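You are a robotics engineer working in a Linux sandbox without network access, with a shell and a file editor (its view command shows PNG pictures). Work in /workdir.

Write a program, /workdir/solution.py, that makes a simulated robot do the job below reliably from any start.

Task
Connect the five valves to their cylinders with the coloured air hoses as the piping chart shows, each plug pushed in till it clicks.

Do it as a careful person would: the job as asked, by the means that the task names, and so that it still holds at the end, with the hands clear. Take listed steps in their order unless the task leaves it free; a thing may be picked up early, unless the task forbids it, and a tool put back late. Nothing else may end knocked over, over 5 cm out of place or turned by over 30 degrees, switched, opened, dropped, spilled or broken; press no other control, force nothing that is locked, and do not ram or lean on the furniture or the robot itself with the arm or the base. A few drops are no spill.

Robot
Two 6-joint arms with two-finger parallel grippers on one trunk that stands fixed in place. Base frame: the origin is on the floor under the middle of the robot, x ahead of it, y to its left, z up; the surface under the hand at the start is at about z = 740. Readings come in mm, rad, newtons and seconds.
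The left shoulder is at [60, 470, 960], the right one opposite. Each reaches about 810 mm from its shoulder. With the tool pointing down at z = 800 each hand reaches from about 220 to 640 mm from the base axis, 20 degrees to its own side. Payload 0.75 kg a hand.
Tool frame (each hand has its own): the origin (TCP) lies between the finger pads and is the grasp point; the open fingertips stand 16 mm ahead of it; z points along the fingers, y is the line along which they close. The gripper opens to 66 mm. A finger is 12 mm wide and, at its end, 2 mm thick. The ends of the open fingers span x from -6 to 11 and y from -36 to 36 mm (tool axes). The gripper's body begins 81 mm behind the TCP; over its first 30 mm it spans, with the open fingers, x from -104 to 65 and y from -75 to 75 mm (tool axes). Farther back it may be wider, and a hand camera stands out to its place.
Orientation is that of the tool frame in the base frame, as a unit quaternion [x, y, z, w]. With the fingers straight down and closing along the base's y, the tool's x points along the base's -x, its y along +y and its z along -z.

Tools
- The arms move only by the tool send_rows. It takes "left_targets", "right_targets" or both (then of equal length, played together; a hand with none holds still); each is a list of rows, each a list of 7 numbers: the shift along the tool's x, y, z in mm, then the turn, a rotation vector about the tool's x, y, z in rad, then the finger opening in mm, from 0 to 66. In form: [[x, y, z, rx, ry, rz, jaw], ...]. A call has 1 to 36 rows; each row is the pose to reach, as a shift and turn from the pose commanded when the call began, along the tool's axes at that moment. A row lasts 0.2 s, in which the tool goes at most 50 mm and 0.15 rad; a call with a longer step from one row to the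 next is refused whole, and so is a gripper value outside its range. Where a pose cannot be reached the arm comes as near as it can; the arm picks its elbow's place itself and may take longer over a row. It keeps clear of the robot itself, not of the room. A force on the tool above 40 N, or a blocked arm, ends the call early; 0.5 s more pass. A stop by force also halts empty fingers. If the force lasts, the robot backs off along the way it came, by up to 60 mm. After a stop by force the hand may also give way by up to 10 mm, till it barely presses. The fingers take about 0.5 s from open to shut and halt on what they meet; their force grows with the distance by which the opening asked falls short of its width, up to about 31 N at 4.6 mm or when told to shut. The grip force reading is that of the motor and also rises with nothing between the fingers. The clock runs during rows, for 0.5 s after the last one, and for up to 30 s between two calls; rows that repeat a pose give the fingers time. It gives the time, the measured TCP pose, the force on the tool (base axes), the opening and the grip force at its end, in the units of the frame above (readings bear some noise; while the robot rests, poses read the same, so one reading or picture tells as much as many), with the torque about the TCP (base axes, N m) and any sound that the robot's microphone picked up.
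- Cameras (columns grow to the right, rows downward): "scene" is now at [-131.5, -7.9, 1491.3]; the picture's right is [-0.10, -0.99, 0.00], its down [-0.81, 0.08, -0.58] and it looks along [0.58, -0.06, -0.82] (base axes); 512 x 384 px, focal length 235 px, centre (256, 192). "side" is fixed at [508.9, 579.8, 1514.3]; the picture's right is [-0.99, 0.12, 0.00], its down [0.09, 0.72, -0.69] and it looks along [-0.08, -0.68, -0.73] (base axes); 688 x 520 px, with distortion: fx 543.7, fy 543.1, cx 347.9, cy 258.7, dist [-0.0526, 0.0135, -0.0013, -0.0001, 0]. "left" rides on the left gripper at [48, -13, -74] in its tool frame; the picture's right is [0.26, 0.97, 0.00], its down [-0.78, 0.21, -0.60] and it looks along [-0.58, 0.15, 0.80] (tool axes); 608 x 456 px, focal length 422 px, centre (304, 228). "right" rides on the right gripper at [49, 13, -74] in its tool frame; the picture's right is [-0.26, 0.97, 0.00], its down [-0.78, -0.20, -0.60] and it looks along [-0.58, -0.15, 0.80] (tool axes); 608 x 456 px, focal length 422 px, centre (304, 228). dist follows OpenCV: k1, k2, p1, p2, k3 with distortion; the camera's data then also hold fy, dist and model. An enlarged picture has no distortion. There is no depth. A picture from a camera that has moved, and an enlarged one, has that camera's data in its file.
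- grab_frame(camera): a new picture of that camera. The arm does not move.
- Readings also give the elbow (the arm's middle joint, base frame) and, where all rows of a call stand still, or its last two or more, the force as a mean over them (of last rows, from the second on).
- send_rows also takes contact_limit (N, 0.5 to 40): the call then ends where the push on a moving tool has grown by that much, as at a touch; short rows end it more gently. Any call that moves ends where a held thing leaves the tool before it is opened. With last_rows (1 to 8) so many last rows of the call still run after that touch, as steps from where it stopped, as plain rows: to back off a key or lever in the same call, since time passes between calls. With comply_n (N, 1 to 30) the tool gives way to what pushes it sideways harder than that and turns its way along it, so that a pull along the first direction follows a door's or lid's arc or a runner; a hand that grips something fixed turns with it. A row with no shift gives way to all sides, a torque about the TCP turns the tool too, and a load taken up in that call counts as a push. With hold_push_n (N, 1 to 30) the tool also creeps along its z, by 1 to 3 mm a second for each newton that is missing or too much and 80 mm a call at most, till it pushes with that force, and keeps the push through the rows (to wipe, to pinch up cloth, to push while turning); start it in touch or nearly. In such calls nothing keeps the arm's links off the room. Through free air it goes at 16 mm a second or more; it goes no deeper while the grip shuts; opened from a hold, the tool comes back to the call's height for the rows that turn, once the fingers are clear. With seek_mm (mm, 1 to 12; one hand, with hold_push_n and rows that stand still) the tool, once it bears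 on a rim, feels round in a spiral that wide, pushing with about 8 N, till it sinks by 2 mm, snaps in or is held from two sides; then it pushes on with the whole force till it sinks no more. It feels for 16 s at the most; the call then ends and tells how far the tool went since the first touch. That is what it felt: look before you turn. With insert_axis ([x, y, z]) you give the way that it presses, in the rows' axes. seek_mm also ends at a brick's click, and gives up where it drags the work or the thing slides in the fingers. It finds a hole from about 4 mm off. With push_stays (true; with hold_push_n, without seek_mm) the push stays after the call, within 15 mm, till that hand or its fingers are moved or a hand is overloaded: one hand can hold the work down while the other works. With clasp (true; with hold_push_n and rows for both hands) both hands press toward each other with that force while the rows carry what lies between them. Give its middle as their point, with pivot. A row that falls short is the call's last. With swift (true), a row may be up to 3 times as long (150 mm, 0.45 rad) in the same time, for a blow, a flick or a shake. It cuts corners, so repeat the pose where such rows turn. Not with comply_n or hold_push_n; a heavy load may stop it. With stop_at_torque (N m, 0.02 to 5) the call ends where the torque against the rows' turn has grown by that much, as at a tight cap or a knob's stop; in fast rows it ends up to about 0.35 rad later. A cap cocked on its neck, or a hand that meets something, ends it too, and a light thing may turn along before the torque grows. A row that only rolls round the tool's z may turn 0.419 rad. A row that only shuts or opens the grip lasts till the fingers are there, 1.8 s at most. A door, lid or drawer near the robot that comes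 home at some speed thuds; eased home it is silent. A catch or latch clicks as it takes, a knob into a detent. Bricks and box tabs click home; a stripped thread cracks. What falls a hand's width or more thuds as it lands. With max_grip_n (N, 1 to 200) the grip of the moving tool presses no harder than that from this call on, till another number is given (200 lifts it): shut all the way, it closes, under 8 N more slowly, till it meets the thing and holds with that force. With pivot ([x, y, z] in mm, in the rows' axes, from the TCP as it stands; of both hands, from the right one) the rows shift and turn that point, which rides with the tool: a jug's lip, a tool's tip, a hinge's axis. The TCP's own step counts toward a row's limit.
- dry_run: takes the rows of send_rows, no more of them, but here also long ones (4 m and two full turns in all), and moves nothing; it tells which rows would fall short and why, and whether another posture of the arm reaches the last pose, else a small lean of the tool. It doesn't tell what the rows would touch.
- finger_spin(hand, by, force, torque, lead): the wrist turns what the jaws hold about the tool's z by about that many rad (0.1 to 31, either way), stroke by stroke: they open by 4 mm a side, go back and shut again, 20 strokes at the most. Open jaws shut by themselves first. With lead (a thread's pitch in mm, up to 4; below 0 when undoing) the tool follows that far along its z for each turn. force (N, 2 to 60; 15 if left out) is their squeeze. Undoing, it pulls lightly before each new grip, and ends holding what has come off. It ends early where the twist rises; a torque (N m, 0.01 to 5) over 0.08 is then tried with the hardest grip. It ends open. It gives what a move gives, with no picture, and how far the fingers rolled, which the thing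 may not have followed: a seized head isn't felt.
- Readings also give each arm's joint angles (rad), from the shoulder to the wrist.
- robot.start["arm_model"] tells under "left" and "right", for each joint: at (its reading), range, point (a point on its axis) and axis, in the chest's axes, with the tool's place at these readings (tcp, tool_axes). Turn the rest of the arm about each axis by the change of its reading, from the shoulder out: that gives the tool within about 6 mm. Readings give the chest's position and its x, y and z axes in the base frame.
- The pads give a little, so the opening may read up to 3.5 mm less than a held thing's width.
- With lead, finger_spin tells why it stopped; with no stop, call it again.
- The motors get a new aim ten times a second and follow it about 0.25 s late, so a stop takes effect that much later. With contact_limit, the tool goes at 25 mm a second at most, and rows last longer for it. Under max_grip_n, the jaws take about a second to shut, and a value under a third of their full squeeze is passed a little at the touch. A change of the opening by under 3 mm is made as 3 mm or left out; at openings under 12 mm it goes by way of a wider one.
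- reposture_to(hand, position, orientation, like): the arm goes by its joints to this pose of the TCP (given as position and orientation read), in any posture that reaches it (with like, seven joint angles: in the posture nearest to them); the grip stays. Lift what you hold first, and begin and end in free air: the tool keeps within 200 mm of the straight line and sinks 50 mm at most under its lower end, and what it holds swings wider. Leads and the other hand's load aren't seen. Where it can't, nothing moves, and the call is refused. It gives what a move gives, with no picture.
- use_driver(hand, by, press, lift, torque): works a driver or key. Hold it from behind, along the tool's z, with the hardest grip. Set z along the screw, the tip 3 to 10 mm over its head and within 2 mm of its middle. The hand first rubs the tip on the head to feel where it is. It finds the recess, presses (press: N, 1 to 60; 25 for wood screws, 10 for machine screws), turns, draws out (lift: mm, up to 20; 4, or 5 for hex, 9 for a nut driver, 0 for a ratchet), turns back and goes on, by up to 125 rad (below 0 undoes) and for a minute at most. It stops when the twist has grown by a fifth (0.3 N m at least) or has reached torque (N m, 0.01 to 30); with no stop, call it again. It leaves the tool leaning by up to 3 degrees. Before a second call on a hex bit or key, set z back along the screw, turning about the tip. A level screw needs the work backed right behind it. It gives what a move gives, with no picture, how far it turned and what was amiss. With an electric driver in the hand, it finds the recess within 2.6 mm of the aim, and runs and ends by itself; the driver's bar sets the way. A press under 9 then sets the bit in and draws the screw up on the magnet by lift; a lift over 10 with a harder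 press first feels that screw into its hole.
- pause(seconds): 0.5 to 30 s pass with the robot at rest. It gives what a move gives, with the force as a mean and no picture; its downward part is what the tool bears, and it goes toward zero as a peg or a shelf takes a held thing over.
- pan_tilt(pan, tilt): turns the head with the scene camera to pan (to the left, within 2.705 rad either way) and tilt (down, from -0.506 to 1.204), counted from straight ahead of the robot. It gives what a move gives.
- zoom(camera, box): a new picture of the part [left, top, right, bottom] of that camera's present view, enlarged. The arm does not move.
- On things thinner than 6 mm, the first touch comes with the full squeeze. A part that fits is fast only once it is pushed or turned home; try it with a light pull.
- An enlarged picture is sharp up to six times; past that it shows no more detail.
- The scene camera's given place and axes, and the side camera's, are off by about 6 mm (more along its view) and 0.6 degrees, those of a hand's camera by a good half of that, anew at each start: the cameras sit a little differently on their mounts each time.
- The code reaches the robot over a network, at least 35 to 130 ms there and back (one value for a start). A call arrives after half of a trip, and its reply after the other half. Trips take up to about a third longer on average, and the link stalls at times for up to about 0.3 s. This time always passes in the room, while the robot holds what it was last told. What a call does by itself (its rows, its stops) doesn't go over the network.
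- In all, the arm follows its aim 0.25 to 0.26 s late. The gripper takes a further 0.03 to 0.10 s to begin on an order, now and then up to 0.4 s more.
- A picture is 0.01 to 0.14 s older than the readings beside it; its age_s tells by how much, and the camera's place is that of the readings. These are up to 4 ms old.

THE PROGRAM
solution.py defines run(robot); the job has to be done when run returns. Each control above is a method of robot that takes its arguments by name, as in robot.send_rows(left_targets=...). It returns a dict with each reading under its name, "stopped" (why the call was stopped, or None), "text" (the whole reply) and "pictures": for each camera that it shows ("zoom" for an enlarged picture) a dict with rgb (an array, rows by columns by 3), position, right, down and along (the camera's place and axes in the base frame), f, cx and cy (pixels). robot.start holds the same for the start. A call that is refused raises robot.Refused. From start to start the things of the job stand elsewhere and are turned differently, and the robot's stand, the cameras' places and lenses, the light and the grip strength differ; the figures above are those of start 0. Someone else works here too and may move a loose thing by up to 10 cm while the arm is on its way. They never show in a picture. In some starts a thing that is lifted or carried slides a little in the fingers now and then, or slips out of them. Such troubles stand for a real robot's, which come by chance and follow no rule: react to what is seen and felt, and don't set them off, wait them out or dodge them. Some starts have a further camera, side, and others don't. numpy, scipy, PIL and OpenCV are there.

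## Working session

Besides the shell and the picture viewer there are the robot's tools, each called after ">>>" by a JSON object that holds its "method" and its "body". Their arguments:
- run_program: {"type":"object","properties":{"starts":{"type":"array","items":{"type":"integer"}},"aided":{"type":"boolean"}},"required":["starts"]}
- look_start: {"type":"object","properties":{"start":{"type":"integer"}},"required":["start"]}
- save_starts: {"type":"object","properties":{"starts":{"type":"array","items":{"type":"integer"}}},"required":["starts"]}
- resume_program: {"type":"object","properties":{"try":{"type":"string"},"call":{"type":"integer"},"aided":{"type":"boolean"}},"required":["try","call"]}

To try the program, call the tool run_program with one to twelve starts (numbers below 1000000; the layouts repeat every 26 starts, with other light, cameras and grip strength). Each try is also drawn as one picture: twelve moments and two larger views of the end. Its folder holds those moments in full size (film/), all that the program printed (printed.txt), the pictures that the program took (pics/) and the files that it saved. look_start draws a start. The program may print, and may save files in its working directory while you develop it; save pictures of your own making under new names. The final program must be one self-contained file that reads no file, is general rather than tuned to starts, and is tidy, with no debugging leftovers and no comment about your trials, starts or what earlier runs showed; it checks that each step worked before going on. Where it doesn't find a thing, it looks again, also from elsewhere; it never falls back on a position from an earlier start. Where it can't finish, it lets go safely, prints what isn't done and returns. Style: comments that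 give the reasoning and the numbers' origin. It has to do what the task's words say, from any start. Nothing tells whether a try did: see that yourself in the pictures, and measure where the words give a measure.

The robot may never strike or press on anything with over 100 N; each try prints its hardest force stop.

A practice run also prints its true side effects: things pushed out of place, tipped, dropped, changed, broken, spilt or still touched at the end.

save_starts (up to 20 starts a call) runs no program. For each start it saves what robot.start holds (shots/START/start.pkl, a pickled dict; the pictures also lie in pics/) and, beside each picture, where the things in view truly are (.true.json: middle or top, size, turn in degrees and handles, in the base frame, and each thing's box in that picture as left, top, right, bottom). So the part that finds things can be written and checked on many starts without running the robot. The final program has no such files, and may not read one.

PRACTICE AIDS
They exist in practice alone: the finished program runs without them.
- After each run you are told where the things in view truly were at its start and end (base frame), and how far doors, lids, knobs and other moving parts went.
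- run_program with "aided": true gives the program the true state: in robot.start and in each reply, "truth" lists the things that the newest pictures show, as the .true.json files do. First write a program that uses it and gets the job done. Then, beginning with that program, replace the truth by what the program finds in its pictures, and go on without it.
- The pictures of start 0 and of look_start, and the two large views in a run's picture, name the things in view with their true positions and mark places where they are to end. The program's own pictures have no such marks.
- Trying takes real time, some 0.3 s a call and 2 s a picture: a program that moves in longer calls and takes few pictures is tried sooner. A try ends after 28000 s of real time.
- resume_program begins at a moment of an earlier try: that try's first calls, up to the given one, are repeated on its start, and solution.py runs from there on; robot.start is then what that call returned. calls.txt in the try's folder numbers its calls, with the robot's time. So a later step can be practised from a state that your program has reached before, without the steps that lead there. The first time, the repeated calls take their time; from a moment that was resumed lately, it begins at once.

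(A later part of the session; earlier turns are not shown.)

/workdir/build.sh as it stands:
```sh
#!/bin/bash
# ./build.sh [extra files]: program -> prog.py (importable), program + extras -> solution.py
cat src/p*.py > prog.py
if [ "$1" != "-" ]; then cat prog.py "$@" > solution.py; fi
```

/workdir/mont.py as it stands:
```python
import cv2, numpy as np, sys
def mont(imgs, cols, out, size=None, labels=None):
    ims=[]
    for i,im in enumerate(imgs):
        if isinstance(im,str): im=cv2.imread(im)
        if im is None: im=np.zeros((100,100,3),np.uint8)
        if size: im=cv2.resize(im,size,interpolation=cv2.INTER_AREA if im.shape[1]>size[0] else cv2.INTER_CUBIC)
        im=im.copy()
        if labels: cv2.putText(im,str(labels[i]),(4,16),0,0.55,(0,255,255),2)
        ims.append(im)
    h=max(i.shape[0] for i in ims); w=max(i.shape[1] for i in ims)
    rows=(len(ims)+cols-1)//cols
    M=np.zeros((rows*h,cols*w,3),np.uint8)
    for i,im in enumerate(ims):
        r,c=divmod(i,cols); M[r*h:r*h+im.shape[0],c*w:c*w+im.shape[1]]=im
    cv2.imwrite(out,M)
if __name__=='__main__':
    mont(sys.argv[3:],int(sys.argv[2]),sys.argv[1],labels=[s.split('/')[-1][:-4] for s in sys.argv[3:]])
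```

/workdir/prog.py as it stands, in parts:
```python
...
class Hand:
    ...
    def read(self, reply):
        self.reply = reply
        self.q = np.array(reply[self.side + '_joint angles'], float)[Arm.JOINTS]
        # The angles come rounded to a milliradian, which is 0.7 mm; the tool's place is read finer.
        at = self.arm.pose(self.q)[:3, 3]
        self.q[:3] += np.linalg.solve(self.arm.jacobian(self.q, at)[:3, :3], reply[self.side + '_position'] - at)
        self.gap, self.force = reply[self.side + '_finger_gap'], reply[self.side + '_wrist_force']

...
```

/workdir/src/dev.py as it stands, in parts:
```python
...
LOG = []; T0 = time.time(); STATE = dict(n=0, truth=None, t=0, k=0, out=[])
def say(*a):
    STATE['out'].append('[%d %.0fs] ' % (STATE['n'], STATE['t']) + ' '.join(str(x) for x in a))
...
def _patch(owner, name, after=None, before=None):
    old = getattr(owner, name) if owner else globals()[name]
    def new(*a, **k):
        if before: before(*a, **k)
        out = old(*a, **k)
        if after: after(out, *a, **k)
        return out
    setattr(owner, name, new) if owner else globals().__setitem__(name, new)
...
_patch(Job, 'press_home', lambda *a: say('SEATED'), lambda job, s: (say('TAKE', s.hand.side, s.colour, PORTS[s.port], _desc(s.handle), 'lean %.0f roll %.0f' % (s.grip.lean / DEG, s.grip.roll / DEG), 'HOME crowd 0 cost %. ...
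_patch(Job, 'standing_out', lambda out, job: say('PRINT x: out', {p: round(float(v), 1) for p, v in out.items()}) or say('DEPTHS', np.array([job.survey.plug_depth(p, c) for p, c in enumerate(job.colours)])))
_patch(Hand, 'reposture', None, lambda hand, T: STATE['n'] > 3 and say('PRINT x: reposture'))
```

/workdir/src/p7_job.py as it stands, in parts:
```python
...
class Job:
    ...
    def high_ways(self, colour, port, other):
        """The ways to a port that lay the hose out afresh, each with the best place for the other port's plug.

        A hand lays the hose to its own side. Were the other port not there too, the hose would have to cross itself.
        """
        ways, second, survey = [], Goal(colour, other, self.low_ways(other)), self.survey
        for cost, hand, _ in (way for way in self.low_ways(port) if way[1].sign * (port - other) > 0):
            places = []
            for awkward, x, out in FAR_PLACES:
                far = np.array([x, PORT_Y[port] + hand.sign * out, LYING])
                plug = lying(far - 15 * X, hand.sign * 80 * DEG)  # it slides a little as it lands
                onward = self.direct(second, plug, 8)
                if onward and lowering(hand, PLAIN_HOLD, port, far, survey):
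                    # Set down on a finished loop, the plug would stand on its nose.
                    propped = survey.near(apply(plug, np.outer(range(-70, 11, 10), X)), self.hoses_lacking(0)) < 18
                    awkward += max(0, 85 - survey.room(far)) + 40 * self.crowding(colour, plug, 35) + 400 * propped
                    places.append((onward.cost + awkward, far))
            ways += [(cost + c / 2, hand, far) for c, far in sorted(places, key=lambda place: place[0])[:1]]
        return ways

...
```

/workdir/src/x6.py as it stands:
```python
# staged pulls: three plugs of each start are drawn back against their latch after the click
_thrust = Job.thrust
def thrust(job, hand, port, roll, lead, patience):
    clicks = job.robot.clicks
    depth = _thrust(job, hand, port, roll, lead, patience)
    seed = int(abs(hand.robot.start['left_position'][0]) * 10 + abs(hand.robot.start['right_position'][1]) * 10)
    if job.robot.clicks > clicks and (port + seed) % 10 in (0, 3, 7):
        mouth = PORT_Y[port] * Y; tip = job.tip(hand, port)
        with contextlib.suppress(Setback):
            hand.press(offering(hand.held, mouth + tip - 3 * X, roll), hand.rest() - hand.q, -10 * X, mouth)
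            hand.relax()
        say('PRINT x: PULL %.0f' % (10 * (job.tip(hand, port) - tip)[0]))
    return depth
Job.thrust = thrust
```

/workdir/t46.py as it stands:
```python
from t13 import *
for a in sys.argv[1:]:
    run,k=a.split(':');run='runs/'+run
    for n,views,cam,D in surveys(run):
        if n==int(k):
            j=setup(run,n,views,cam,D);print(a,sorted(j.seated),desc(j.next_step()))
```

```bash
cd /workdir && python3 - <<'EOF'
s=open('src/dev.py').read()
i=s.index("_patch(Job, 'standing_out'"); j=s.index('\n',i)
s=s[:i]+"""_patch(Job, 'standing_out', lambda out, job: say('PRINT x: out', {p: round(float(v), 1) for p, v in out.items()}) or say('DEPTHS', np.array(STATE.pop('depths'))))
_patch(None, 'plug_depth', lambda out, views, colour, home: STATE.setdefault('depths', []).append(out) or LOG.append(dict(kind='depth', n=STATE['n'], count=len(views), colour=colour, home=home)))"""+s[j:]
open('src/dev.py','w').write(s)
EOF
for r in 028_start20 028_start22 030_start38 034_start107 032_start55 032_start57 032_start58 037_start142 037_start148; do ./sum.sh runs/$r | grep -v '^$' | grep -v "c-[0-9]* PLUG\( x\)* + OK$" | cut -c1-100 | awk '{print} /yellow.*far/{exit}'; done; python3 mont.py v/a.png 3 $(for r in 028_start20 028_start22 030_start38 034_start107 032_start55 032_start57 032_start58 037_start142 037_start148; do ls runs/$r/d*_survey.jpg | sed -n 2p; done)
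```

```text
== runs/028_start20
31 R green E [-147 -249] -91 l40 r0 cr 0.00 c152 PLUG far [-150 -424] x + OK
137 R blue B [-256 -137] -95 l40 r0 cr 0.00 c242 PLUG far [-150 -298] x + OK
262 L red A [-158 272] 100 l20 r0 cr 0.00 c267 LAY [-193 312] 100 
284 L red A [-195 311] 103 l40 r0 cr 0.00 c122 PLUG far [-130 354] + OK
375 R yellow L2 [-110 -137] -103 l40 r0 cr 0.59 c224 PLUG far [-125 -180] + OK
== runs/028_start22
31 L red A [-130 100] 93 l0 r0 cr 0.00 c216 LAY [-141 260] 93 
51 L red A [-142 262] 96 l40 r0 cr 0.00 c41 PLUG far [-130 354] + OK
98 L red L1 [-147 387] 65 l40 r0 cr 1.00 c-62 LAY [-115 347] 65 
119 L red L1 [-191 393] 79 l40 r0 cr 1.00 c-77 LAY [-141 353] 79 
199 R black D [-210 -248] -90 l40 r0 cr 0.00 c211 PLUG far [-150 -382] + OK
289 R green E [-41 -112] -86 l40 r24 cr 0.00 c232 PLUG far [-150 -424] + OK
400 R yellow L2 [-125 -370] -96 l40 r0 cr 0.00 c207 PLUG far [-150 -175] + OK
== runs/030_start38
31 R green E [-53 -109] -92 l40 r24 cr 0.00 c-125 !something is in the way of a finger
52 R green E [-49 -109] -93 l0 r-18 back cr 0.00 c-215 LAY [-193 -109] -93 
73 R green E [-197 -112] -97 l40 r0 cr 0.00 c15 PLUG far [-150 -424] + OK
219 R black D [-158 -367] -90 l40 r0 cr 0.00 c160 PLUG far [-150 -382] x + OK
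329 R yellow L2 [-115 -329] -94 l40 r0 cr 0.00 c220 PLUG far [-150 -175] x x x + OK
== runs/034_start107
31 L red A [-117 280] 91 l40 r-12 cr 0.00 c103 PLUG far [-130 354] + OK
124 R black D [-90 -268] -78 l40 r0 cr 0.00 c101 PLUG far [-125 -387] + OK
241 R green E [-132 -298] -104 l40 r0 cr 0.00 c-27 PLUG far [-150 -424] + OK
334 R blue B [-199 -352] -86 l40 r0 cr 0.00 c219 PLUG far [-150 -298] + OK
429 L yellow C [-42 233] 85 l0 r36 back cr 0.03 c345 STOP !stopped in row 2 (left hand): the force o
445 R yellow L2 [-133 -208] -103 l40 r0 cr 1.00 c248 PLUG far [-150 -175] + OK
== runs/032_start55
31 L red A [-117 281] 91 l40 r-12 cr 0.00 c170 PLUG far [-130 354] + OK
130 R black D [-92 -264] -78 l40 r0 cr 0.00 c156 PLUG far [-125 -387] + OK
229 L yellow C [-35 308] 87 l20 r0 back cr 0.00 c75 LAY [-115 308] 87 
250 L yellow C [-118 310] 112 l0 r0 cr 0.00 c-9 LAY [-167 350] 112 
271 R green E [-136 -306] -102 l40 r0 cr 0.00 c86 PLUG far [-150 -424] + OK
366 R yellow L2 [-125 -198] -89 l40 r0 cr 0.23 c188 PLUG far [-150 -175] x + OK
== runs/032_start57
31 L red A [-113 119] 91 l0 r0 cr 0.17 c230 LAY [-115 279] 91 
57 R black D [-256 -320] -90 l40 r0 cr 0.00 c198 PLUG far [-150 -382] <heard: thud> x + OK
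170 L red A [-112 281] 95 l40 r-12 cr 0.00 c38 PLUG far [-130 354] STOP x + OK
309 R blue B [-138 -100] 80 l20 r0 cr 1.00 c277 !something is in the way of a finger
330 R blue B [-133 -102] 76 l40 r0 cr 1.00 c170 !something is in the way of a finger
352 R blue B [-176 -460] -82 l15 r0 BARE cr 0.00 c161 LAY [-167 -380] -82 
373 R blue B [-166 -476] -93 l40 r0 cr 0.00 c89 PLUG far [-150 -298] + OK
467 R green E [-130 -228] -76 l40 r0 cr 1.00 c262 !it is not where it was
478 R green E [-130 -228] -76 l20 r0 cr 1.00 c145 !it is not where it was
489 R green E [-129 -228] -75 l40 r0 cr 1.00 c225 !it is not where it was
500 R green E [-130 -228] -76 l40 r-12 cr 1.00 c284 !it is not where it was
511 R yellow C [-78 157] 84 l40 r0 cr 0.00 c282 LAY [-141 157] 34 
532 R yellow L2 [-82 -246] -64 l40 r0 cr 0.01 c372 PLUG far [-150 -175] x + OK
== runs/032_start58
31 R green E [-58 -283] -95 l0 r18 cr 0.00 c-92 LAY [-115 -283] -95 
53 R green E [-118 -284] -100 l40 r0 cr 0.00 c104 PLUG far [-150 -424] <heard: thud, thud> x + OK
162 R black D [-234 -331] -89 l40 r0 cr 0.00 c233 PLUG far [-125 -387] + OK
214 R black LIFT [-142 -378] -69 l40 r0 cr 0.00 c-188 !something is in the way of a finger
236 R black LIFT [-141 -378] -69 l20 r0 cr 0.00 c-129 LAY [-115 -298] -69 
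258 R black LIFT [-176 -347] -74 l40 r0 cr 0.65 c-103 !something is in the way of a finger
282 R black LIFT [-175 -351] -74 l20 r0 cr 0.50 c-43 !something is in the way of a finger
304 R black LIFT [-197 -257] -82 l0 r0 BARE cr 0.00 c44 LAY [-219 -137] -82 
326 R black LIFT [-238 -166] -151 l0 r0 back BARE cr 0.00 c126 LAY [-175 -192] -102 SWING <heard: th
351 R black LIFT [-163 -376] -84 l40 r-12 cr 0.00 c104 PLUG + OK
398 R yellow L2 [-225 -498] -99 l40 r0 cr 0.00 c314 PLUG far [-150 -175] + OK
== runs/037_start142
33 R green E [-53 -109] -94 l40 r24 cr 0.00 c-119 PLUG far [-150 -424] x x + !PULL -14 OK
194 R black D [-158 -368] -90 l40 r0 cr 0.00 c100 PLUG far [-150 -382] x x + OK
351 L red A [-192 257] 101 l40 r0 cr 0.00 c190 PLUG far [-130 354] x x + OK
444 L red L1 [-203 405] 84 l40 r0 cr 0.00 c-184 PLUG + !PULL -19 OK
492 R yellow L2 [-115 -330] -92 l40 r0 cr 0.00 c220 PLUG far [-150 -175] x + OK
== runs/037_start148
33 L red A [-139 132] 94 l0 r0 cr 0.00 c176 LAY [-141 292] 94 
57 L red A [-144 292] 96 l40 r0 cr 0.00 c-13 PLUG far [-130 354] + OK
111 L red L1 [-216 388] 84 l40 r0 cr 0.00 c-188 PLUG x + !PULL -13 OK
176 R green E [-164 -209] -87 l40 r0 cr 0.00 c120 PLUG far [-150 -424] + OK
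314 R black D [-14 -303] -41 l40 r12 cr 0.00 c79 !it lies awkwardly
326 R black D [-228 80] 123 l40 r0 cr 0.14 c88 PLUG far [-150 -382] + OK
426 R yellow L2 [-78 -333] -85 l40 r0 cr 0.00 c207 PLUG far [-150 -175] x x + OK
```

View /workdir/v/a.png

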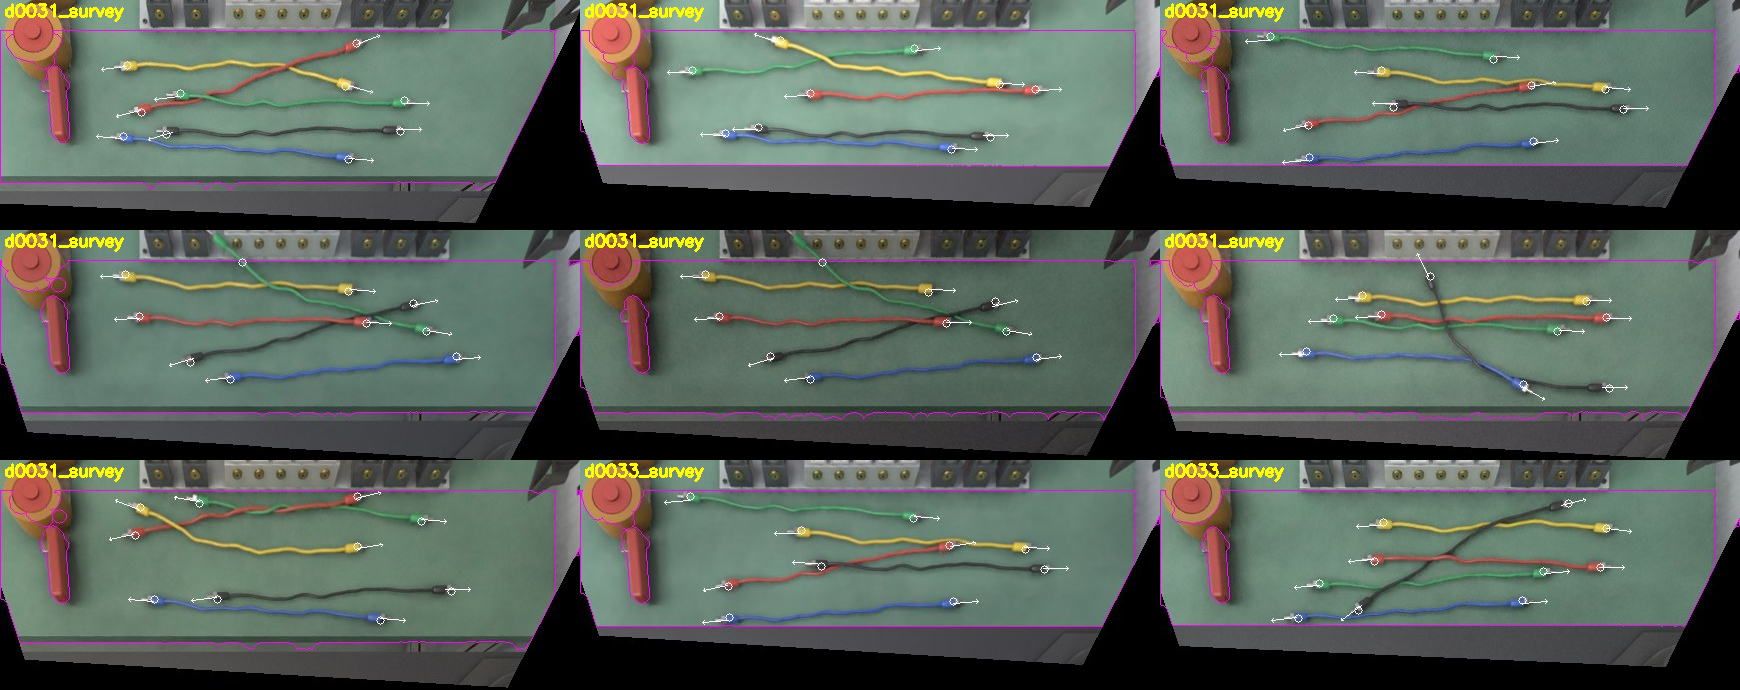

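```bash
cd /workdir && sed -i 's/+ 400 \* propped/+ 200 * propped/' src/p7_job.py && cat src/dev.py src/x6.py > v/dev6.py && ./build.sh v/dev6.py && python3 t46.py $(awk '$8<25 || $9<16 {print $1":"$2}' v/o3.txt) | cut -c1-150
```

```text
028_start20:375 [0, 2, 3, 6, 7, 8] black VALVE D right cost 270 [-172. -238.] -78 lean 40 roll 0   far [-150. -382.]
028_start22:400 [0, 2, 5, 6, 8, 9] blue VALVE B right cost 262 [-242. -184.] -93 lean 40 roll -24   far [-150. -298.]
030_start38:329 [5, 6, 8, 9] red VALVE A left cost 239 [-182.  219.] 98 lean 20 roll 0   -> [-193.  259.] 98
030_start46:377 [0, 2, 3, 6, 7, 8] yellow LANE 2 right cost 288 [-111. -137.] -104 lean 40 roll 0   far [-125. -180.]
034_start107:445 [0, 2, 3, 5, 6, 7, 8, 9] yellow VALVE C left cost 376 [-42. 233.] 85 lean 0 roll 36 back  -> [-141.  193.] 60
032_start55:366 [0, 2, 5, 6, 8, 9] blue VALVE B right cost 219 [-199. -353.] -85 lean 40 roll 0   far [-150. -298.]
032_start57:532 [0, 2, 3, 5, 7, 9] green VALVE E left cost 356 [-122.  213.] 90 lean 0 roll 0   -> [-122.  158.] 90
032_start58:398 [5, 6, 8, 9] yellow LANE 2 right cost 414 [-225. -499.] -99 lean 40 roll 0   far [-150. -175.]
035_start142:390 [0, 2, 5, 6, 8, 9] blue VALVE B right cost 272 [-233. -188.] -85 lean 40 roll -24   far [-150. -298.]
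035_start148:455 [0, 2, 5, 6, 8, 9] blue VALVE B right cost 284 [-240. -166.] -89 lean 40 roll -24   far [-175. -293.]
036_start159:447 [0, 2, 3, 5, 6, 7, 8, 9] yellow VALVE C left cost 383 [-43. 237.] 80 lean 20 roll -18   -> [-115.  197.] 55
037_start142:492 [0, 2, 5, 6, 8, 9] yellow VALVE C left cost 270 [-86. 122.] 88 lean 0 roll 0   -> [-115.  162.] 63
037_start148:426 [0, 2, 5, 6, 8, 9] blue VALVE B right cost 270 [-237. -167.] -88 lean 40 roll -24   far [-150. -298.]
```

>>> {"method": "run_program", "body": {"starts": [148,166,169,142,158,22,20,55,57,58,107,159]}}

```text
start 148: the program ran to its end; ended at 1360 s after 938 calls; force stops 1, the hardest at 40 N; side effects: none; picture: runs/038_start148/film.png
truly, at the start (base frame, mm): red air hose middle [347.0, -173.0, 748.0]; red hose plug middle [350.0, 54.0, 748.0], turned -3.0 degrees; red hose plug middle [335.0, -399.0, 748.0], turned 177.0 degrees; blue air hose middle [249.0, -19.0, 745.0]; blue hose plug middle [234.0, 207.0, 748.0], turned 4.0 degrees; blue hose plug middle [263.0, -245.0, 748.0], turned -177.0 degrees; yellow air hose middle [420.0, -188.0, 745.0]; yellow hose plug middle [420.0, 39.0, 748.0], turned 177.0 degrees; yellow hose plug middle [412.0, -413.0, 748.0], turned 174.0 degrees; black air hose middle [372.0, -116.0, 748.0]; black hose plug middle [256.0, 78.0, 748.0], turned -139.0 degrees; black hose plug middle [459.0, -323.0, 748.0], turned 8.0 degrees; green air hose middle [309.0, -64.0, 745.0]; green hose plug middle [299.0, 163.0, 748.0], turned -179.0 degrees; green hose plug middle [323.0, -290.0, 748.0], turned 6.0 degrees
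truly, at the end (base frame, mm): red air hose middle [367.0, 82.0, 763.0]; red hose plug middle [481.0, 4.0, 780.0], turned -89.0 degrees; red hose plug middle [481.0, 155.0, 780.0], turned -92.0 degrees; blue air hose middle [370.0, -139.0, 765.0]; blue hose plug middle [480.0, -245.0, 780.0], turned -88.0 degrees; blue hose plug middle [481.0, -38.0, 779.0], turned -94.0 degrees; yellow air hose middle [367.0, 7.0, 764.0]; yellow hose plug middle [481.0, 85.0, 780.0], turned -88.0 degrees; yellow hose plug middle [481.0, -80.0, 780.0], turned 99.0 degrees; black air hose middle [378.0, -245.0, 767.0]; black hose plug middle [481.0, -122.0, 780.0], turned -90.0 degrees; black hose plug middle [481.0, -375.0, 780.0], turned -90.0 degrees; green air hose middle [367.0, -234.0, 760.0]; green hose plug middle [481.0, -310.0, 780.0], turned 89.0 degrees; green hose plug middle [481.0, -164.0, 780.0], turned 91.0 degrees; red tape gun middle [409.0, 377.0, 769.0], turned 5.0 degrees
seated 10 steps 14 cpu 154 real 1666

start 166: the program ran to its end; ended at 1157 s after 786 calls; force stops 0; side effects: none; picture: runs/038_start166/film.png
truly, at the start (base frame, mm): red air hose middle [425.0, -57.0, 745.0]; red hose plug middle [421.0, 169.0, 748.0], turned -180.0 degrees; red hose plug middle [430.0, -284.0, 748.0], turned -179.0 degrees; blue air hose middle [321.0, 34.0, 745.0]; blue hose plug middle [337.0, 260.0, 748.0], turned -4.0 degrees; blue hose plug middle [304.0, -192.0, 748.0], turned 175.0 degrees; yellow air hose middle [506.0, 61.0, 745.0]; yellow hose plug middle [507.0, 287.0, 748.0], turned 179.0 degrees; yellow hose plug middle [505.0, -166.0, 748.0], turned 179.0 degrees; black air hose middle [340.0, -190.0, 745.0]; black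 hose plug middle [342.0, 37.0, 748.0], turned 179.0 degrees; black hose plug middle [338.0, -416.0, 748.0], turned 179.0 degrees; green air hose middle [376.0, -101.0, 745.0]; green hose plug middle [366.0, 125.0, 748.0], turned -178.0 degrees; green hose plug middle [385.0, -327.0, 748.0], turned -178.0 degrees
truly, at the end (base frame, mm): red air hose middle [416.0, 135.0, 765.0]; red hose plug middle [531.0, 54.0, 780.0], turned -90.0 degrees; red hose plug middle [531.0, 205.0, 780.0], turned -90.0 degrees; blue air hose middle [421.0, -89.0, 766.0]; blue hose plug middle [531.0, 12.0, 780.0], turned -90.0 degrees; blue hose plug middle [531.0, -195.0, 780.0], turned -91.0 degrees; yellow air hose middle [418.0, 60.0, 761.0]; yellow hose plug middle [531.0, -30.0, 780.0], turned 88.0 degrees; yellow hose plug middle [531.0, 135.0, 780.0], turned 90.0 degrees; black air hose middle [427.0, -194.0, 769.0]; black hose plug middle [531.0, -325.0, 780.0], turned 88.0 degrees; black hose plug middle [531.0, -72.0, 780.0], turned 94.0 degrees; green air hose middle [417.0, -182.0, 761.0]; green hose plug middle [531.0, -260.0, 780.0], turned 88.0 degrees; green hose plug middle [531.0, -114.0, 780.0], turned -102.0 degrees; red tape gun middle [459.0, 427.0, 769.0], turned 5.0 degrees
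seated 10 steps 17 cpu 128 real 1354

start 169: the program ran to its end; ended at 1151 s after 743 calls; force stops 0; side effects: none; picture: runs/038_start169/film.png
truly, at the start (base frame, mm): red air hose middle [472.0, -160.0, 745.0]; red hose plug middle [425.0, 62.0, 748.0], turned 14.0 degrees; red hose plug middle [518.0, -382.0, 748.0], turned -171.0 degrees; blue air hose middle [288.0, 1.0, 745.0]; blue hose plug middle [296.0, 228.0, 748.0], turned -2.0 degrees; blue hose plug middle [279.0, -225.0, 748.0], turned 177.0 degrees; yellow air hose middle [469.0, -51.0, 746.0]; yellow hose plug middle [447.0, 175.0, 747.0], turned -174.0 degrees; yellow hose plug middle [482.0, -276.0, 748.0], turned -9.0 degrees; black air hose middle [333.0, -118.0, 745.0]; black hose plug middle [351.0, 108.0, 748.0], turned 175.0 degrees; black hose plug middle [315.0, -344.0, 748.0], turned 175.0 degrees; green air hose middle [401.0, -30.0, 745.0]; green hose plug middle [404.0, 196.0, 748.0], turned 179.0 degrees; green hose plug middle [398.0, -257.0, 748.0], turned 179.0 degrees
truly, at the end (base frame, mm): red air hose middle [416.0, 134.0, 762.0]; red hose plug middle [531.0, 54.0, 780.0], turned 87.0 degrees; red hose plug middle [531.0, 205.0, 780.0], turned 91.0 degrees; blue air hose middle [420.0, -90.0, 768.0]; blue hose plug middle [531.0, -195.0, 780.0], turned -88.0 degrees; blue hose plug middle [531.0, 12.0, 780.0], turned -90.0 degrees; yellow air hose middle [419.0, 60.0, 760.0]; yellow hose plug middle [531.0, -30.0, 780.0], turned 87.0 degrees; yellow hose plug middle [531.0, 135.0, 780.0], turned 93.0 degrees; black air hose middle [427.0, -195.0, 767.0]; black hose plug middle [531.0, -325.0, 780.0], turned 85.0 degrees;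 black hose plug middle [531.0, -72.0, 780.0], turned 93.0 degrees; green air hose middle [417.0, -182.0, 760.0]; green hose plug middle [531.0, -260.0, 780.0], turned 39.0 degrees; green hose plug middle [531.0, -114.0, 780.0], turned -92.0 degrees; red tape gun middle [459.0, 427.0, 769.0], turned 5.0 degrees
seated 10 steps 15 cpu 131 real 1341

start 142: the program ran to its end; ended at 1356 s after 926 calls; force stops 0; side effects: none; picture: runs/038_start142/film.png
truly, at the start (base frame, mm): red air hose middle [339.0, -38.0, 745.0]; red hose plug middle [300.0, 185.0, 748.0], turned -172.0 degrees; red hose plug middle [377.0, -261.0, 748.0], turned -172.0 degrees; blue air hose middle [246.0, -41.0, 745.0]; blue hose plug middle [230.0, 185.0, 748.0], turned 4.0 degrees; blue hose plug middle [262.0, -267.0, 748.0], turned -176.0 degrees; yellow air hose middle [390.0, -184.0, 745.0]; yellow hose plug middle [405.0, 42.0, 748.0], turned 176.0 degrees; yellow hose plug middle [375.0, -410.0, 748.0], turned 176.0 degrees; black air hose middle [338.0, -220.0, 745.0]; black hose plug middle [341.0, 7.0, 748.0], turned -4.0 degrees; black hose plug middle [332.0, -446.0, 747.0], turned 179.0 degrees; green air hose middle [457.0, 36.0, 745.0]; green hose plug middle [475.0, 262.0, 748.0], turned 175.0 degrees; green hose plug middle [437.0, -190.0, 748.0], turned 175.0 degrees
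truly, at the end (base frame, mm): red air hose middle [366.0, 84.0, 761.0]; red hose plug middle [481.0, 4.0, 780.0], turned 88.0 degrees; red hose plug middle [481.0, 155.0, 779.0], turned 92.0 degrees; blue air hose middle [371.0, -139.0, 766.0]; blue hose plug middle [482.0, -245.0, 780.0], turned -88.0 degrees; blue hose plug middle [481.0, -38.0, 779.0], turned -92.0 degrees; yellow air hose middle [366.0, 7.0, 767.0]; yellow hose plug middle [481.0, -80.0, 780.0], turned 87.0 degrees; yellow hose plug middle [481.0, 85.0, 780.0], turned -108.0 degrees; black air hose middle [379.0, -245.0, 762.0]; black hose plug middle [482.0, -375.0, 780.0], turned -87.0 degrees; black hose plug middle [481.0, -122.0, 780.0], turned -91.0 degrees; green air hose middle [366.0, -238.0, 763.0]; green hose plug middle [482.0, -310.0, 780.0], turned -90.0 degrees; green hose plug middle [481.0, -164.0, 780.0], turned -89.0 degrees; red tape gun middle [408.0, 377.0, 769.0], turned 5.0 degrees
seated 10 steps 14 cpu 169 real 1624

start 158: the program ran to its end; ended at 1202 s after 777 calls; force stops 0; side effects: none; picture: runs/038_start158/film.png
truly, at the start (base frame, mm): red air hose middle [424.0, 34.0, 746.0]; red hose plug middle [473.0, 255.0, 748.0], turned 174.0 degrees; red hose plug middle [372.0, -186.0, 747.0], turned -16.0 degrees; blue air hose middle [306.0, -5.0, 745.0]; blue hose plug middle [314.0, 221.0, 748.0], turned -2.0 degrees; blue hose plug middle [298.0, -231.0, 748.0], turned 178.0 degrees; yellow air hose middle [473.0, -128.0, 745.0]; yellow hose plug middle [473.0, 98.0, 748.0], turned 180.0 degrees; yellow hose plug middle [475.0, -355.0, 748.0], turned 180.0 degrees; black air hose middle [336.0, -93.0, 745.0]; black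 hose plug middle [349.0, 133.0, 748.0], turned 176.0 degrees; black hose plug middle [323.0, -319.0, 748.0], turned 176.0 degrees; green air hose middle [413.0, -23.0, 746.0]; green hose plug middle [352.0, 195.0, 747.0], turned -158.0 degrees; green hose plug middle [448.0, -246.0, 747.0], turned 4.0 degrees
truly, at the end (base frame, mm): red air hose middle [416.0, 123.0, 763.0]; red hose plug middle [531.0, 54.0, 780.0], turned 91.0 degrees; red hose plug middle [531.0, 205.0, 780.0], turned -86.0 degrees; blue air hose middle [421.0, -90.0, 765.0]; blue hose plug middle [531.0, -195.0, 780.0], turned -89.0 degrees; blue hose plug middle [531.0, 12.0, 779.0], turned -94.0 degrees; yellow air hose middle [417.0, 58.0, 765.0]; yellow hose plug middle [531.0, -30.0, 780.0], turned -90.0 degrees; yellow hose plug middle [531.0, 135.0, 780.0], turned -93.0 degrees; black air hose middle [429.0, -195.0, 765.0]; black hose plug middle [531.0, -325.0, 780.0], turned -90.0 degrees; black hose plug middle [531.0, -72.0, 780.0], turned -91.0 degrees; green air hose middle [420.0, -190.0, 758.0]; green hose plug middle [531.0, -260.0, 780.0], turned 87.0 degrees; green hose plug middle [531.0, -114.0, 780.0], turned 93.0 degrees; red tape gun middle [459.0, 427.0, 769.0], turned 5.0 degrees
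seated 10 steps 14 cpu 141 real 1388

start 22: the program ran to its end; ended at 1173 s after 763 calls; force stops 0; side effects: none; picture: runs/038_start22/film.png
truly, at the start (base frame, mm): red air hose middle [364.0, -206.0, 745.0]; red hose plug middle [360.0, 21.0, 748.0], turned -180.0 degrees; red hose plug middle [369.0, -432.0, 748.0], turned -180.0 degrees; blue air hose middle [267.0, -37.0, 745.0]; blue hose plug middle [279.0, 189.0, 748.0], turned -3.0 degrees; blue hose plug middle [254.0, -263.0, 748.0], turned 176.0 degrees; yellow air hose middle [414.0, -135.0, 746.0]; yellow hose plug middle [466.0, 85.0, 748.0], turned -28.0 degrees; yellow hose plug middle [383.0, -359.0, 747.0], turned 174.0 degrees; black air hose middle [284.0, -99.0, 745.0]; black hose plug middle [290.0, 127.0, 748.0], turned 178.0 degrees; black hose plug middle [277.0, -326.0, 748.0], turned 178.0 degrees; green air hose middle [428.0, 33.0, 745.0]; green hose plug middle [406.0, 258.0, 748.0], turned 7.0 degrees; green hose plug middle [449.0, -192.0, 748.0], turned 177.0 degrees
truly, at the end (base frame, mm): red air hose middle [366.0, 84.0, 763.0]; red hose plug middle [481.0, 4.0, 780.0], turned -87.0 degrees; red hose plug middle [481.0, 155.0, 780.0], turned 91.0 degrees; blue air hose middle [371.0, -138.0, 767.0]; blue hose plug middle [482.0, -245.0, 780.0], turned -90.0 degrees; blue hose plug middle [482.0, -38.0, 780.0], turned -90.0 degrees; yellow air hose middle [368.0, 6.0, 760.0]; yellow hose plug middle [481.0, -80.0, 779.0], turned -88.0 degrees; yellow hose plug middle [481.0, 85.0, 780.0], turned -93.0 degrees; black air hose middle [378.0, -246.0, 767.0]; black hose plug middle [482.0, -375.0, 780.0], turned 87.0 degrees; black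 hose plug middle [482.0, -122.0, 780.0], turned 91.0 degrees; green air hose middle [367.0, -229.0, 760.0]; green hose plug middle [482.0, -310.0, 780.0], turned 87.0 degrees; green hose plug middle [481.0, -164.0, 780.0], turned 91.0 degrees; red tape gun middle [405.0, 369.0, 769.0], turned 7.0 degrees
seated 10 steps 13 cpu 140 real 1386

start 20: the program ran to its end; ended at 1161 s after 745 calls; force stops 0; side effects: none; picture: runs/038_start20/film.png
truly, at the start (base frame, mm): red air hose middle [440.0, -68.0, 747.0]; red hose plug middle [379.0, 150.0, 747.0], turned 11.0 degrees; red hose plug middle [511.0, -283.0, 747.0], turned -160.0 degrees; blue air hose middle [303.0, -41.0, 745.0]; blue hose plug middle [323.0, 185.0, 748.0], turned -5.0 degrees; blue hose plug middle [284.0, -266.0, 748.0], turned 175.0 degrees; yellow air hose middle [466.0, -48.0, 745.0]; yellow hose plug middle [467.0, 178.0, 748.0], turned -176.0 degrees; yellow hose plug middle [428.0, -269.0, 748.0], turned -15.0 degrees; black air hose middle [338.0, -133.0, 745.0]; black hose plug middle [337.0, 94.0, 748.0], turned 180.0 degrees; black hose plug middle [338.0, -359.0, 748.0], turned 180.0 degrees; green air hose middle [397.0, -153.0, 745.0]; green hose plug middle [408.0, 74.0, 748.0], turned -11.0 degrees; green hose plug middle [393.0, -379.0, 748.0], turned 180.0 degrees
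truly, at the end (base frame, mm): red air hose middle [417.0, 34.0, 761.0]; red hose plug middle [531.0, -46.0, 780.0], turned -83.0 degrees; red hose plug middle [531.0, 105.0, 780.0], turned 92.0 degrees; blue air hose middle [421.0, -188.0, 767.0]; blue hose plug middle [531.0, -295.0, 780.0], turned -84.0 degrees; blue hose plug middle [531.0, -88.0, 780.0], turned -91.0 degrees; yellow air hose middle [416.0, -42.0, 764.0]; yellow hose plug middle [530.0, -130.0, 780.0], turned 89.0 degrees; yellow hose plug middle [530.0, 35.0, 780.0], turned -93.0 degrees; black air hose middle [428.0, -295.0, 767.0]; black hose plug middle [531.0, -425.0, 780.0], turned 89.0 degrees; black hose plug middle [531.0, -172.0, 780.0], turned 91.0 degrees; green air hose middle [417.0, -286.0, 760.0]; green hose plug middle [531.0, -360.0, 780.0], turned -86.0 degrees; green hose plug middle [531.0, -214.0, 780.0], turned -93.0 degrees; brown carton back bottom flap middle [344.0, 560.0, 751.0], turned to 0.0 degrees (shut 90.0, open 0.0)
truly, parts that move: brown carton back bottom flap turns from 90 (shut) to 0 (open) degrees: 0 at the start, 0 to 0 on the way, 0 at the end; brown carton right bottom flap turns from 90 (shut) to 0 (open) degrees: -0 at the start, -0 to -0 on the way, -0 at the end
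seated 10 steps 17 cpu 146 real 1387

start 55: the program ran to its end; ended at 1009 s after 648 calls; force stops 0; side effects: none; picture: runs/038_start55/film.png
truly, at the start (base frame, mm): red air hose middle [419.0, -26.0, 745.0]; red hose plug middle [423.0, 201.0, 748.0], turned 177.0 degrees; red hose plug middle [415.0, -252.0, 748.0], turned -57.0 degrees; blue air hose middle [322.0, -205.0, 745.0]; blue hose plug middle [304.0, 21.0, 748.0], turned 5.0 degrees; blue hose plug middle [341.0, -431.0, 748.0], turned -176.0 degrees; yellow air hose middle [493.0, 5.0, 745.0]; yellow hose plug middle [507.0, 231.0, 748.0], turned 174.0 degrees; yellow hose plug middle [481.0, -222.0, 748.0], turned 176.0 degrees; black air hose middle [394.0, -125.0, 746.0]; black hose plug middle [343.0, 95.0, 747.0], turned -166.0 degrees; black hose plug middle [449.0, -345.0, 748.0], turned 7.0 degrees; green air hose middle [464.0, -158.0, 750.0]; green hose plug middle [544.0, 45.0, 793.0], turned 29.0 degrees; green hose plug middle [400.0, -374.0, 747.0], turned 167.0 degrees
truly, at the end (base frame, mm): red air hose middle [417.0, 84.0, 762.0]; red hose plug middle [531.0, 4.0, 780.0], turned 89.0 degrees; red hose plug middle [531.0, 155.0, 780.0], turned 90.0 degrees; blue air hose middle [422.0, -137.0, 763.0]; blue hose plug middle [531.0, -245.0, 780.0], turned -91.0 degrees; blue hose plug middle [531.0, -38.0, 780.0], turned -92.0 degrees; yellow air hose middle [416.0, 4.0, 767.0]; yellow hose plug middle [531.0, -80.0, 780.0], turned -90.0 degrees; yellow hose plug middle [531.0, 85.0, 780.0], turned -90.0 degrees; black air hose middle [429.0, -245.0, 760.0]; black hose plug middle [531.0, -375.0, 780.0], turned 84.0 degrees; black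 hose plug middle [531.0, -122.0, 780.0], turned 94.0 degrees; green air hose middle [415.0, -233.0, 761.0]; green hose plug middle [531.0, -310.0, 780.0], turned 87.0 degrees; green hose plug middle [531.0, -164.0, 780.0], turned 92.0 degrees; red tape gun middle [459.0, 377.0, 769.0], turned 5.0 degrees
seated 10 steps 11 cpu 119 real 1263

start 57: the program ran to its end; ended at 1350 s after 856 calls; force stops 1, the hardest at 40 N; side effects: none; picture: runs/038_start57/film.png
truly, at the start (base frame, mm): red air hose middle [425.0, -186.0, 745.0]; red hose plug middle [427.0, 41.0, 748.0], turned 2.0 degrees; red hose plug middle [423.0, -412.0, 748.0], turned 179.0 degrees; blue air hose middle [341.0, -33.0, 745.0]; blue hose plug middle [352.0, 192.0, 747.0], turned 180.0 degrees; blue hose plug middle [285.0, -246.0, 748.0], turned -38.0 degrees; yellow air hose middle [462.0, -147.0, 745.0]; yellow hose plug middle [465.0, 80.0, 748.0], turned 179.0 degrees; yellow hose plug middle [459.0, -373.0, 748.0], turned 179.0 degrees; black air hose middle [345.0, -194.0, 747.0]; black hose plug middle [504.0, -59.0, 747.0], turned 115.0 degrees; black hose plug middle [284.0, -400.0, 747.0], turned -1.0 degrees; green air hose middle [409.0, -91.0, 745.0]; green hose plug middle [419.0, 135.0, 748.0], turned 177.0 degrees; green hose plug middle [400.0, -318.0, 748.0], turned 176.0 degrees
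truly, at the end (base frame, mm): red air hose middle [416.0, 82.0, 763.0]; red hose plug middle [531.0, 4.0, 780.0], turned 90.0 degrees; red hose plug middle [531.0, 155.0, 780.0], turned 90.0 degrees; blue air hose middle [422.0, -138.0, 761.0]; blue hose plug middle [531.0, -245.0, 780.0], turned -86.0 degrees; blue hose plug middle [531.0, -38.0, 780.0], turned -94.0 degrees; yellow air hose middle [416.0, 7.0, 768.0]; yellow hose plug middle [531.0, -80.0, 780.0], turned 88.0 degrees; yellow hose plug middle [531.0, 85.0, 780.0], turned 91.0 degrees; black air hose middle [428.0, -245.0, 760.0]; black hose plug middle [531.0, -374.0, 780.0], turned 87.0 degrees; black hose plug middle [531.0, -123.0, 780.0], turned 96.0 degrees; green air hose middle [416.0, -232.0, 764.0]; green hose plug middle [531.0, -310.0, 780.0], turned 92.0 degrees; green hose plug middle [531.0, -164.0, 780.0], turned 91.0 degrees; red tape gun middle [458.0, 378.0, 769.0], turned 5.0 degrees
seated 10 steps 15 cpu 213 real 1596

start 58: the program ran to its end; ended at 1133 s after 737 calls; force stops 0; side effects: none; picture: runs/038_start58/film.png
truly, at the start (base frame, mm): red air hose middle [492.0, -9.0, 748.0]; red hose plug middle [453.0, 213.0, 747.0], turned 12.0 degrees; red hose plug middle [524.0, -232.0, 748.0], turned -162.0 degrees; blue air hose middle [300.0, -53.0, 745.0]; blue hose plug middle [318.0, 173.0, 748.0], turned -4.0 degrees; blue hose plug middle [283.0, -278.0, 748.0], turned 175.0 degrees; yellow air hose middle [436.0, -11.0, 746.0]; yellow hose plug middle [503.0, 202.0, 748.0], turned -36.0 degrees; yellow hose plug middle [425.0, -235.0, 747.0], turned -174.0 degrees; black air hose middle [333.0, -183.0, 745.0]; black hose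 plug middle [326.0, 43.0, 748.0], turned -179.0 degrees; black hose plug middle [340.0, -409.0, 748.0], turned -179.0 degrees; green air hose middle [503.0, -140.0, 745.0]; green hose plug middle [520.0, 84.0, 747.0], turned -10.0 degrees; green hose plug middle [483.0, -364.0, 747.0], turned 174.0 degrees
truly, at the end (base frame, mm): red air hose middle [416.0, 82.0, 767.0]; red hose plug middle [531.0, 4.0, 780.0], turned -90.0 degrees; red hose plug middle [531.0, 155.0, 780.0], turned -90.0 degrees; blue air hose middle [421.0, -139.0, 767.0]; blue hose plug middle [531.0, -245.0, 780.0], turned -74.0 degrees; blue hose plug middle [531.0, -38.0, 780.0], turned -92.0 degrees; yellow air hose middle [418.0, 5.0, 761.0]; yellow hose plug middle [531.0, -80.0, 780.0], turned -90.0 degrees; yellow hose plug middle [531.0, 85.0, 780.0], turned -91.0 degrees; black air hose middle [428.0, -245.0, 768.0]; black hose plug middle [532.0, -375.0, 780.0], turned 89.0 degrees; black hose plug middle [532.0, -122.0, 780.0], turned 91.0 degrees; green air hose middle [417.0, -232.0, 760.0]; green hose plug middle [532.0, -310.0, 780.0], turned 89.0 degrees; green hose plug middle [532.0, -164.0, 780.0], turned 91.0 degrees; red tape gun middle [458.0, 377.0, 769.0], turned 5.0 degrees
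seated 10 steps 11 cpu 122 real 1328

start 107: the program ran to its end; ended at 1020 s after 654 calls; force stops 1, the hardest at 40 N; side effects: none; picture: runs/038_start107/film.png
truly, at the start (base frame, mm): red air hose middle [419.0, -26.0, 745.0]; red hose plug middle [423.0, 201.0, 748.0], turned 177.0 degrees; red hose plug middle [415.0, -252.0, 748.0], turned -57.0 degrees; blue air hose middle [322.0, -205.0, 745.0]; blue hose plug middle [304.0, 21.0, 748.0], turned 5.0 degrees; blue hose plug middle [341.0, -431.0, 748.0], turned -176.0 degrees; yellow air hose middle [493.0, 5.0, 745.0]; yellow hose plug middle [507.0, 231.0, 748.0], turned 174.0 degrees; yellow hose plug middle [481.0, -222.0, 748.0], turned 176.0 degrees; black air hose middle [394.0, -125.0, 746.0]; black hose plug middle [343.0, 95.0, 747.0], turned -166.0 degrees; black hose plug middle [449.0, -345.0, 748.0], turned 7.0 degrees; green air hose middle [464.0, -158.0, 750.0]; green hose plug middle [544.0, 45.0, 793.0], turned 29.0 degrees; green hose plug middle [400.0, -374.0, 747.0], turned 167.0 degrees
truly, at the end (base frame, mm): red air hose middle [416.0, 86.0, 762.0]; red hose plug middle [531.0, 4.0, 780.0], turned 87.0 degrees; red hose plug middle [530.0, 155.0, 780.0], turned 89.0 degrees; blue air hose middle [421.0, -138.0, 764.0]; blue hose plug middle [531.0, -245.0, 780.0], turned -98.0 degrees; blue hose plug middle [531.0, -38.0, 780.0], turned -92.0 degrees; yellow air hose middle [416.0, 3.0, 767.0]; yellow hose plug middle [531.0, -80.0, 780.0], turned -90.0 degrees; yellow hose plug middle [531.0, 85.0, 780.0], turned -90.0 degrees; black air hose middle [429.0, -244.0, 760.0]; black hose plug middle [531.0, -375.0, 780.0], turned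 -87.0 degrees; black hose plug middle [531.0, -122.0, 780.0], turned -93.0 degrees; green air hose middle [417.0, -231.0, 761.0]; green hose plug middle [531.0, -310.0, 780.0], turned 87.0 degrees; green hose plug middle [531.0, -164.0, 780.0], turned -91.0 degrees; red tape gun middle [459.0, 377.0, 769.0], turned 5.0 degrees
seated 10 steps 11 cpu 155 real 1276

start 159: the program ran to its end; ended at 965 s after 616 calls; force stops 0; side effects: none; picture: runs/038_start159/film.png
truly, at the start (base frame, mm): red air hose middle [419.0, -26.0, 745.0]; red hose plug middle [423.0, 201.0, 748.0], turned 177.0 degrees; red hose plug middle [415.0, -252.0, 748.0], turned -57.0 degrees; blue air hose middle [322.0, -205.0, 745.0]; blue hose plug middle [304.0, 21.0, 748.0], turned 5.0 degrees; blue hose plug middle [341.0, -431.0, 748.0], turned -176.0 degrees; yellow air hose middle [493.0, 5.0, 745.0]; yellow hose plug middle [507.0, 231.0, 748.0], turned 174.0 degrees; yellow hose plug middle [481.0, -222.0, 748.0], turned 176.0 degrees; black air hose middle [394.0, -125.0, 746.0]; black hose plug middle [343.0, 95.0, 747.0], turned -166.0 degrees; black hose plug middle [449.0, -345.0, 748.0], turned 7.0 degrees; green air hose middle [464.0, -158.0, 750.0]; green hose plug middle [544.0, 45.0, 793.0], turned 29.0 degrees; green hose plug middle [400.0, -374.0, 747.0], turned 167.0 degrees; piping chart middle [756.0, -173.0, 940.0], turned -88.0 degrees
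truly, at the end (base frame, mm): red air hose middle [416.0, 85.0, 762.0]; red hose plug middle [531.0, 4.0, 780.0], turned 89.0 degrees; red hose plug middle [531.0, 155.0, 780.0], turned 90.0 degrees; blue air hose middle [422.0, -137.0, 763.0]; blue hose plug middle [531.0, -245.0, 780.0], turned -84.0 degrees; blue hose plug middle [531.0, -38.0, 779.0], turned -96.0 degrees; yellow air hose middle [416.0, 7.0, 766.0]; yellow hose plug middle [531.0, -80.0, 780.0], turned -87.0 degrees; yellow hose plug middle [531.0, 85.0, 780.0], turned -113.0 degrees; black air hose middle [429.0, -245.0, 760.0]; black hose plug middle [531.0, -375.0, 780.0], turned 88.0 degrees; black hose plug middle [530.0, -122.0, 780.0], turned 92.0 degrees; green air hose middle [416.0, -232.0, 761.0]; green hose plug middle [531.0, -310.0, 780.0], turned 89.0 degrees; green hose plug middle [531.0, -164.0, 780.0], turned 90.0 degrees; red tape gun middle [459.0, 377.0, 769.0], turned 5.0 degrees
seated 10 steps 11 cpu 121 real 1124
```

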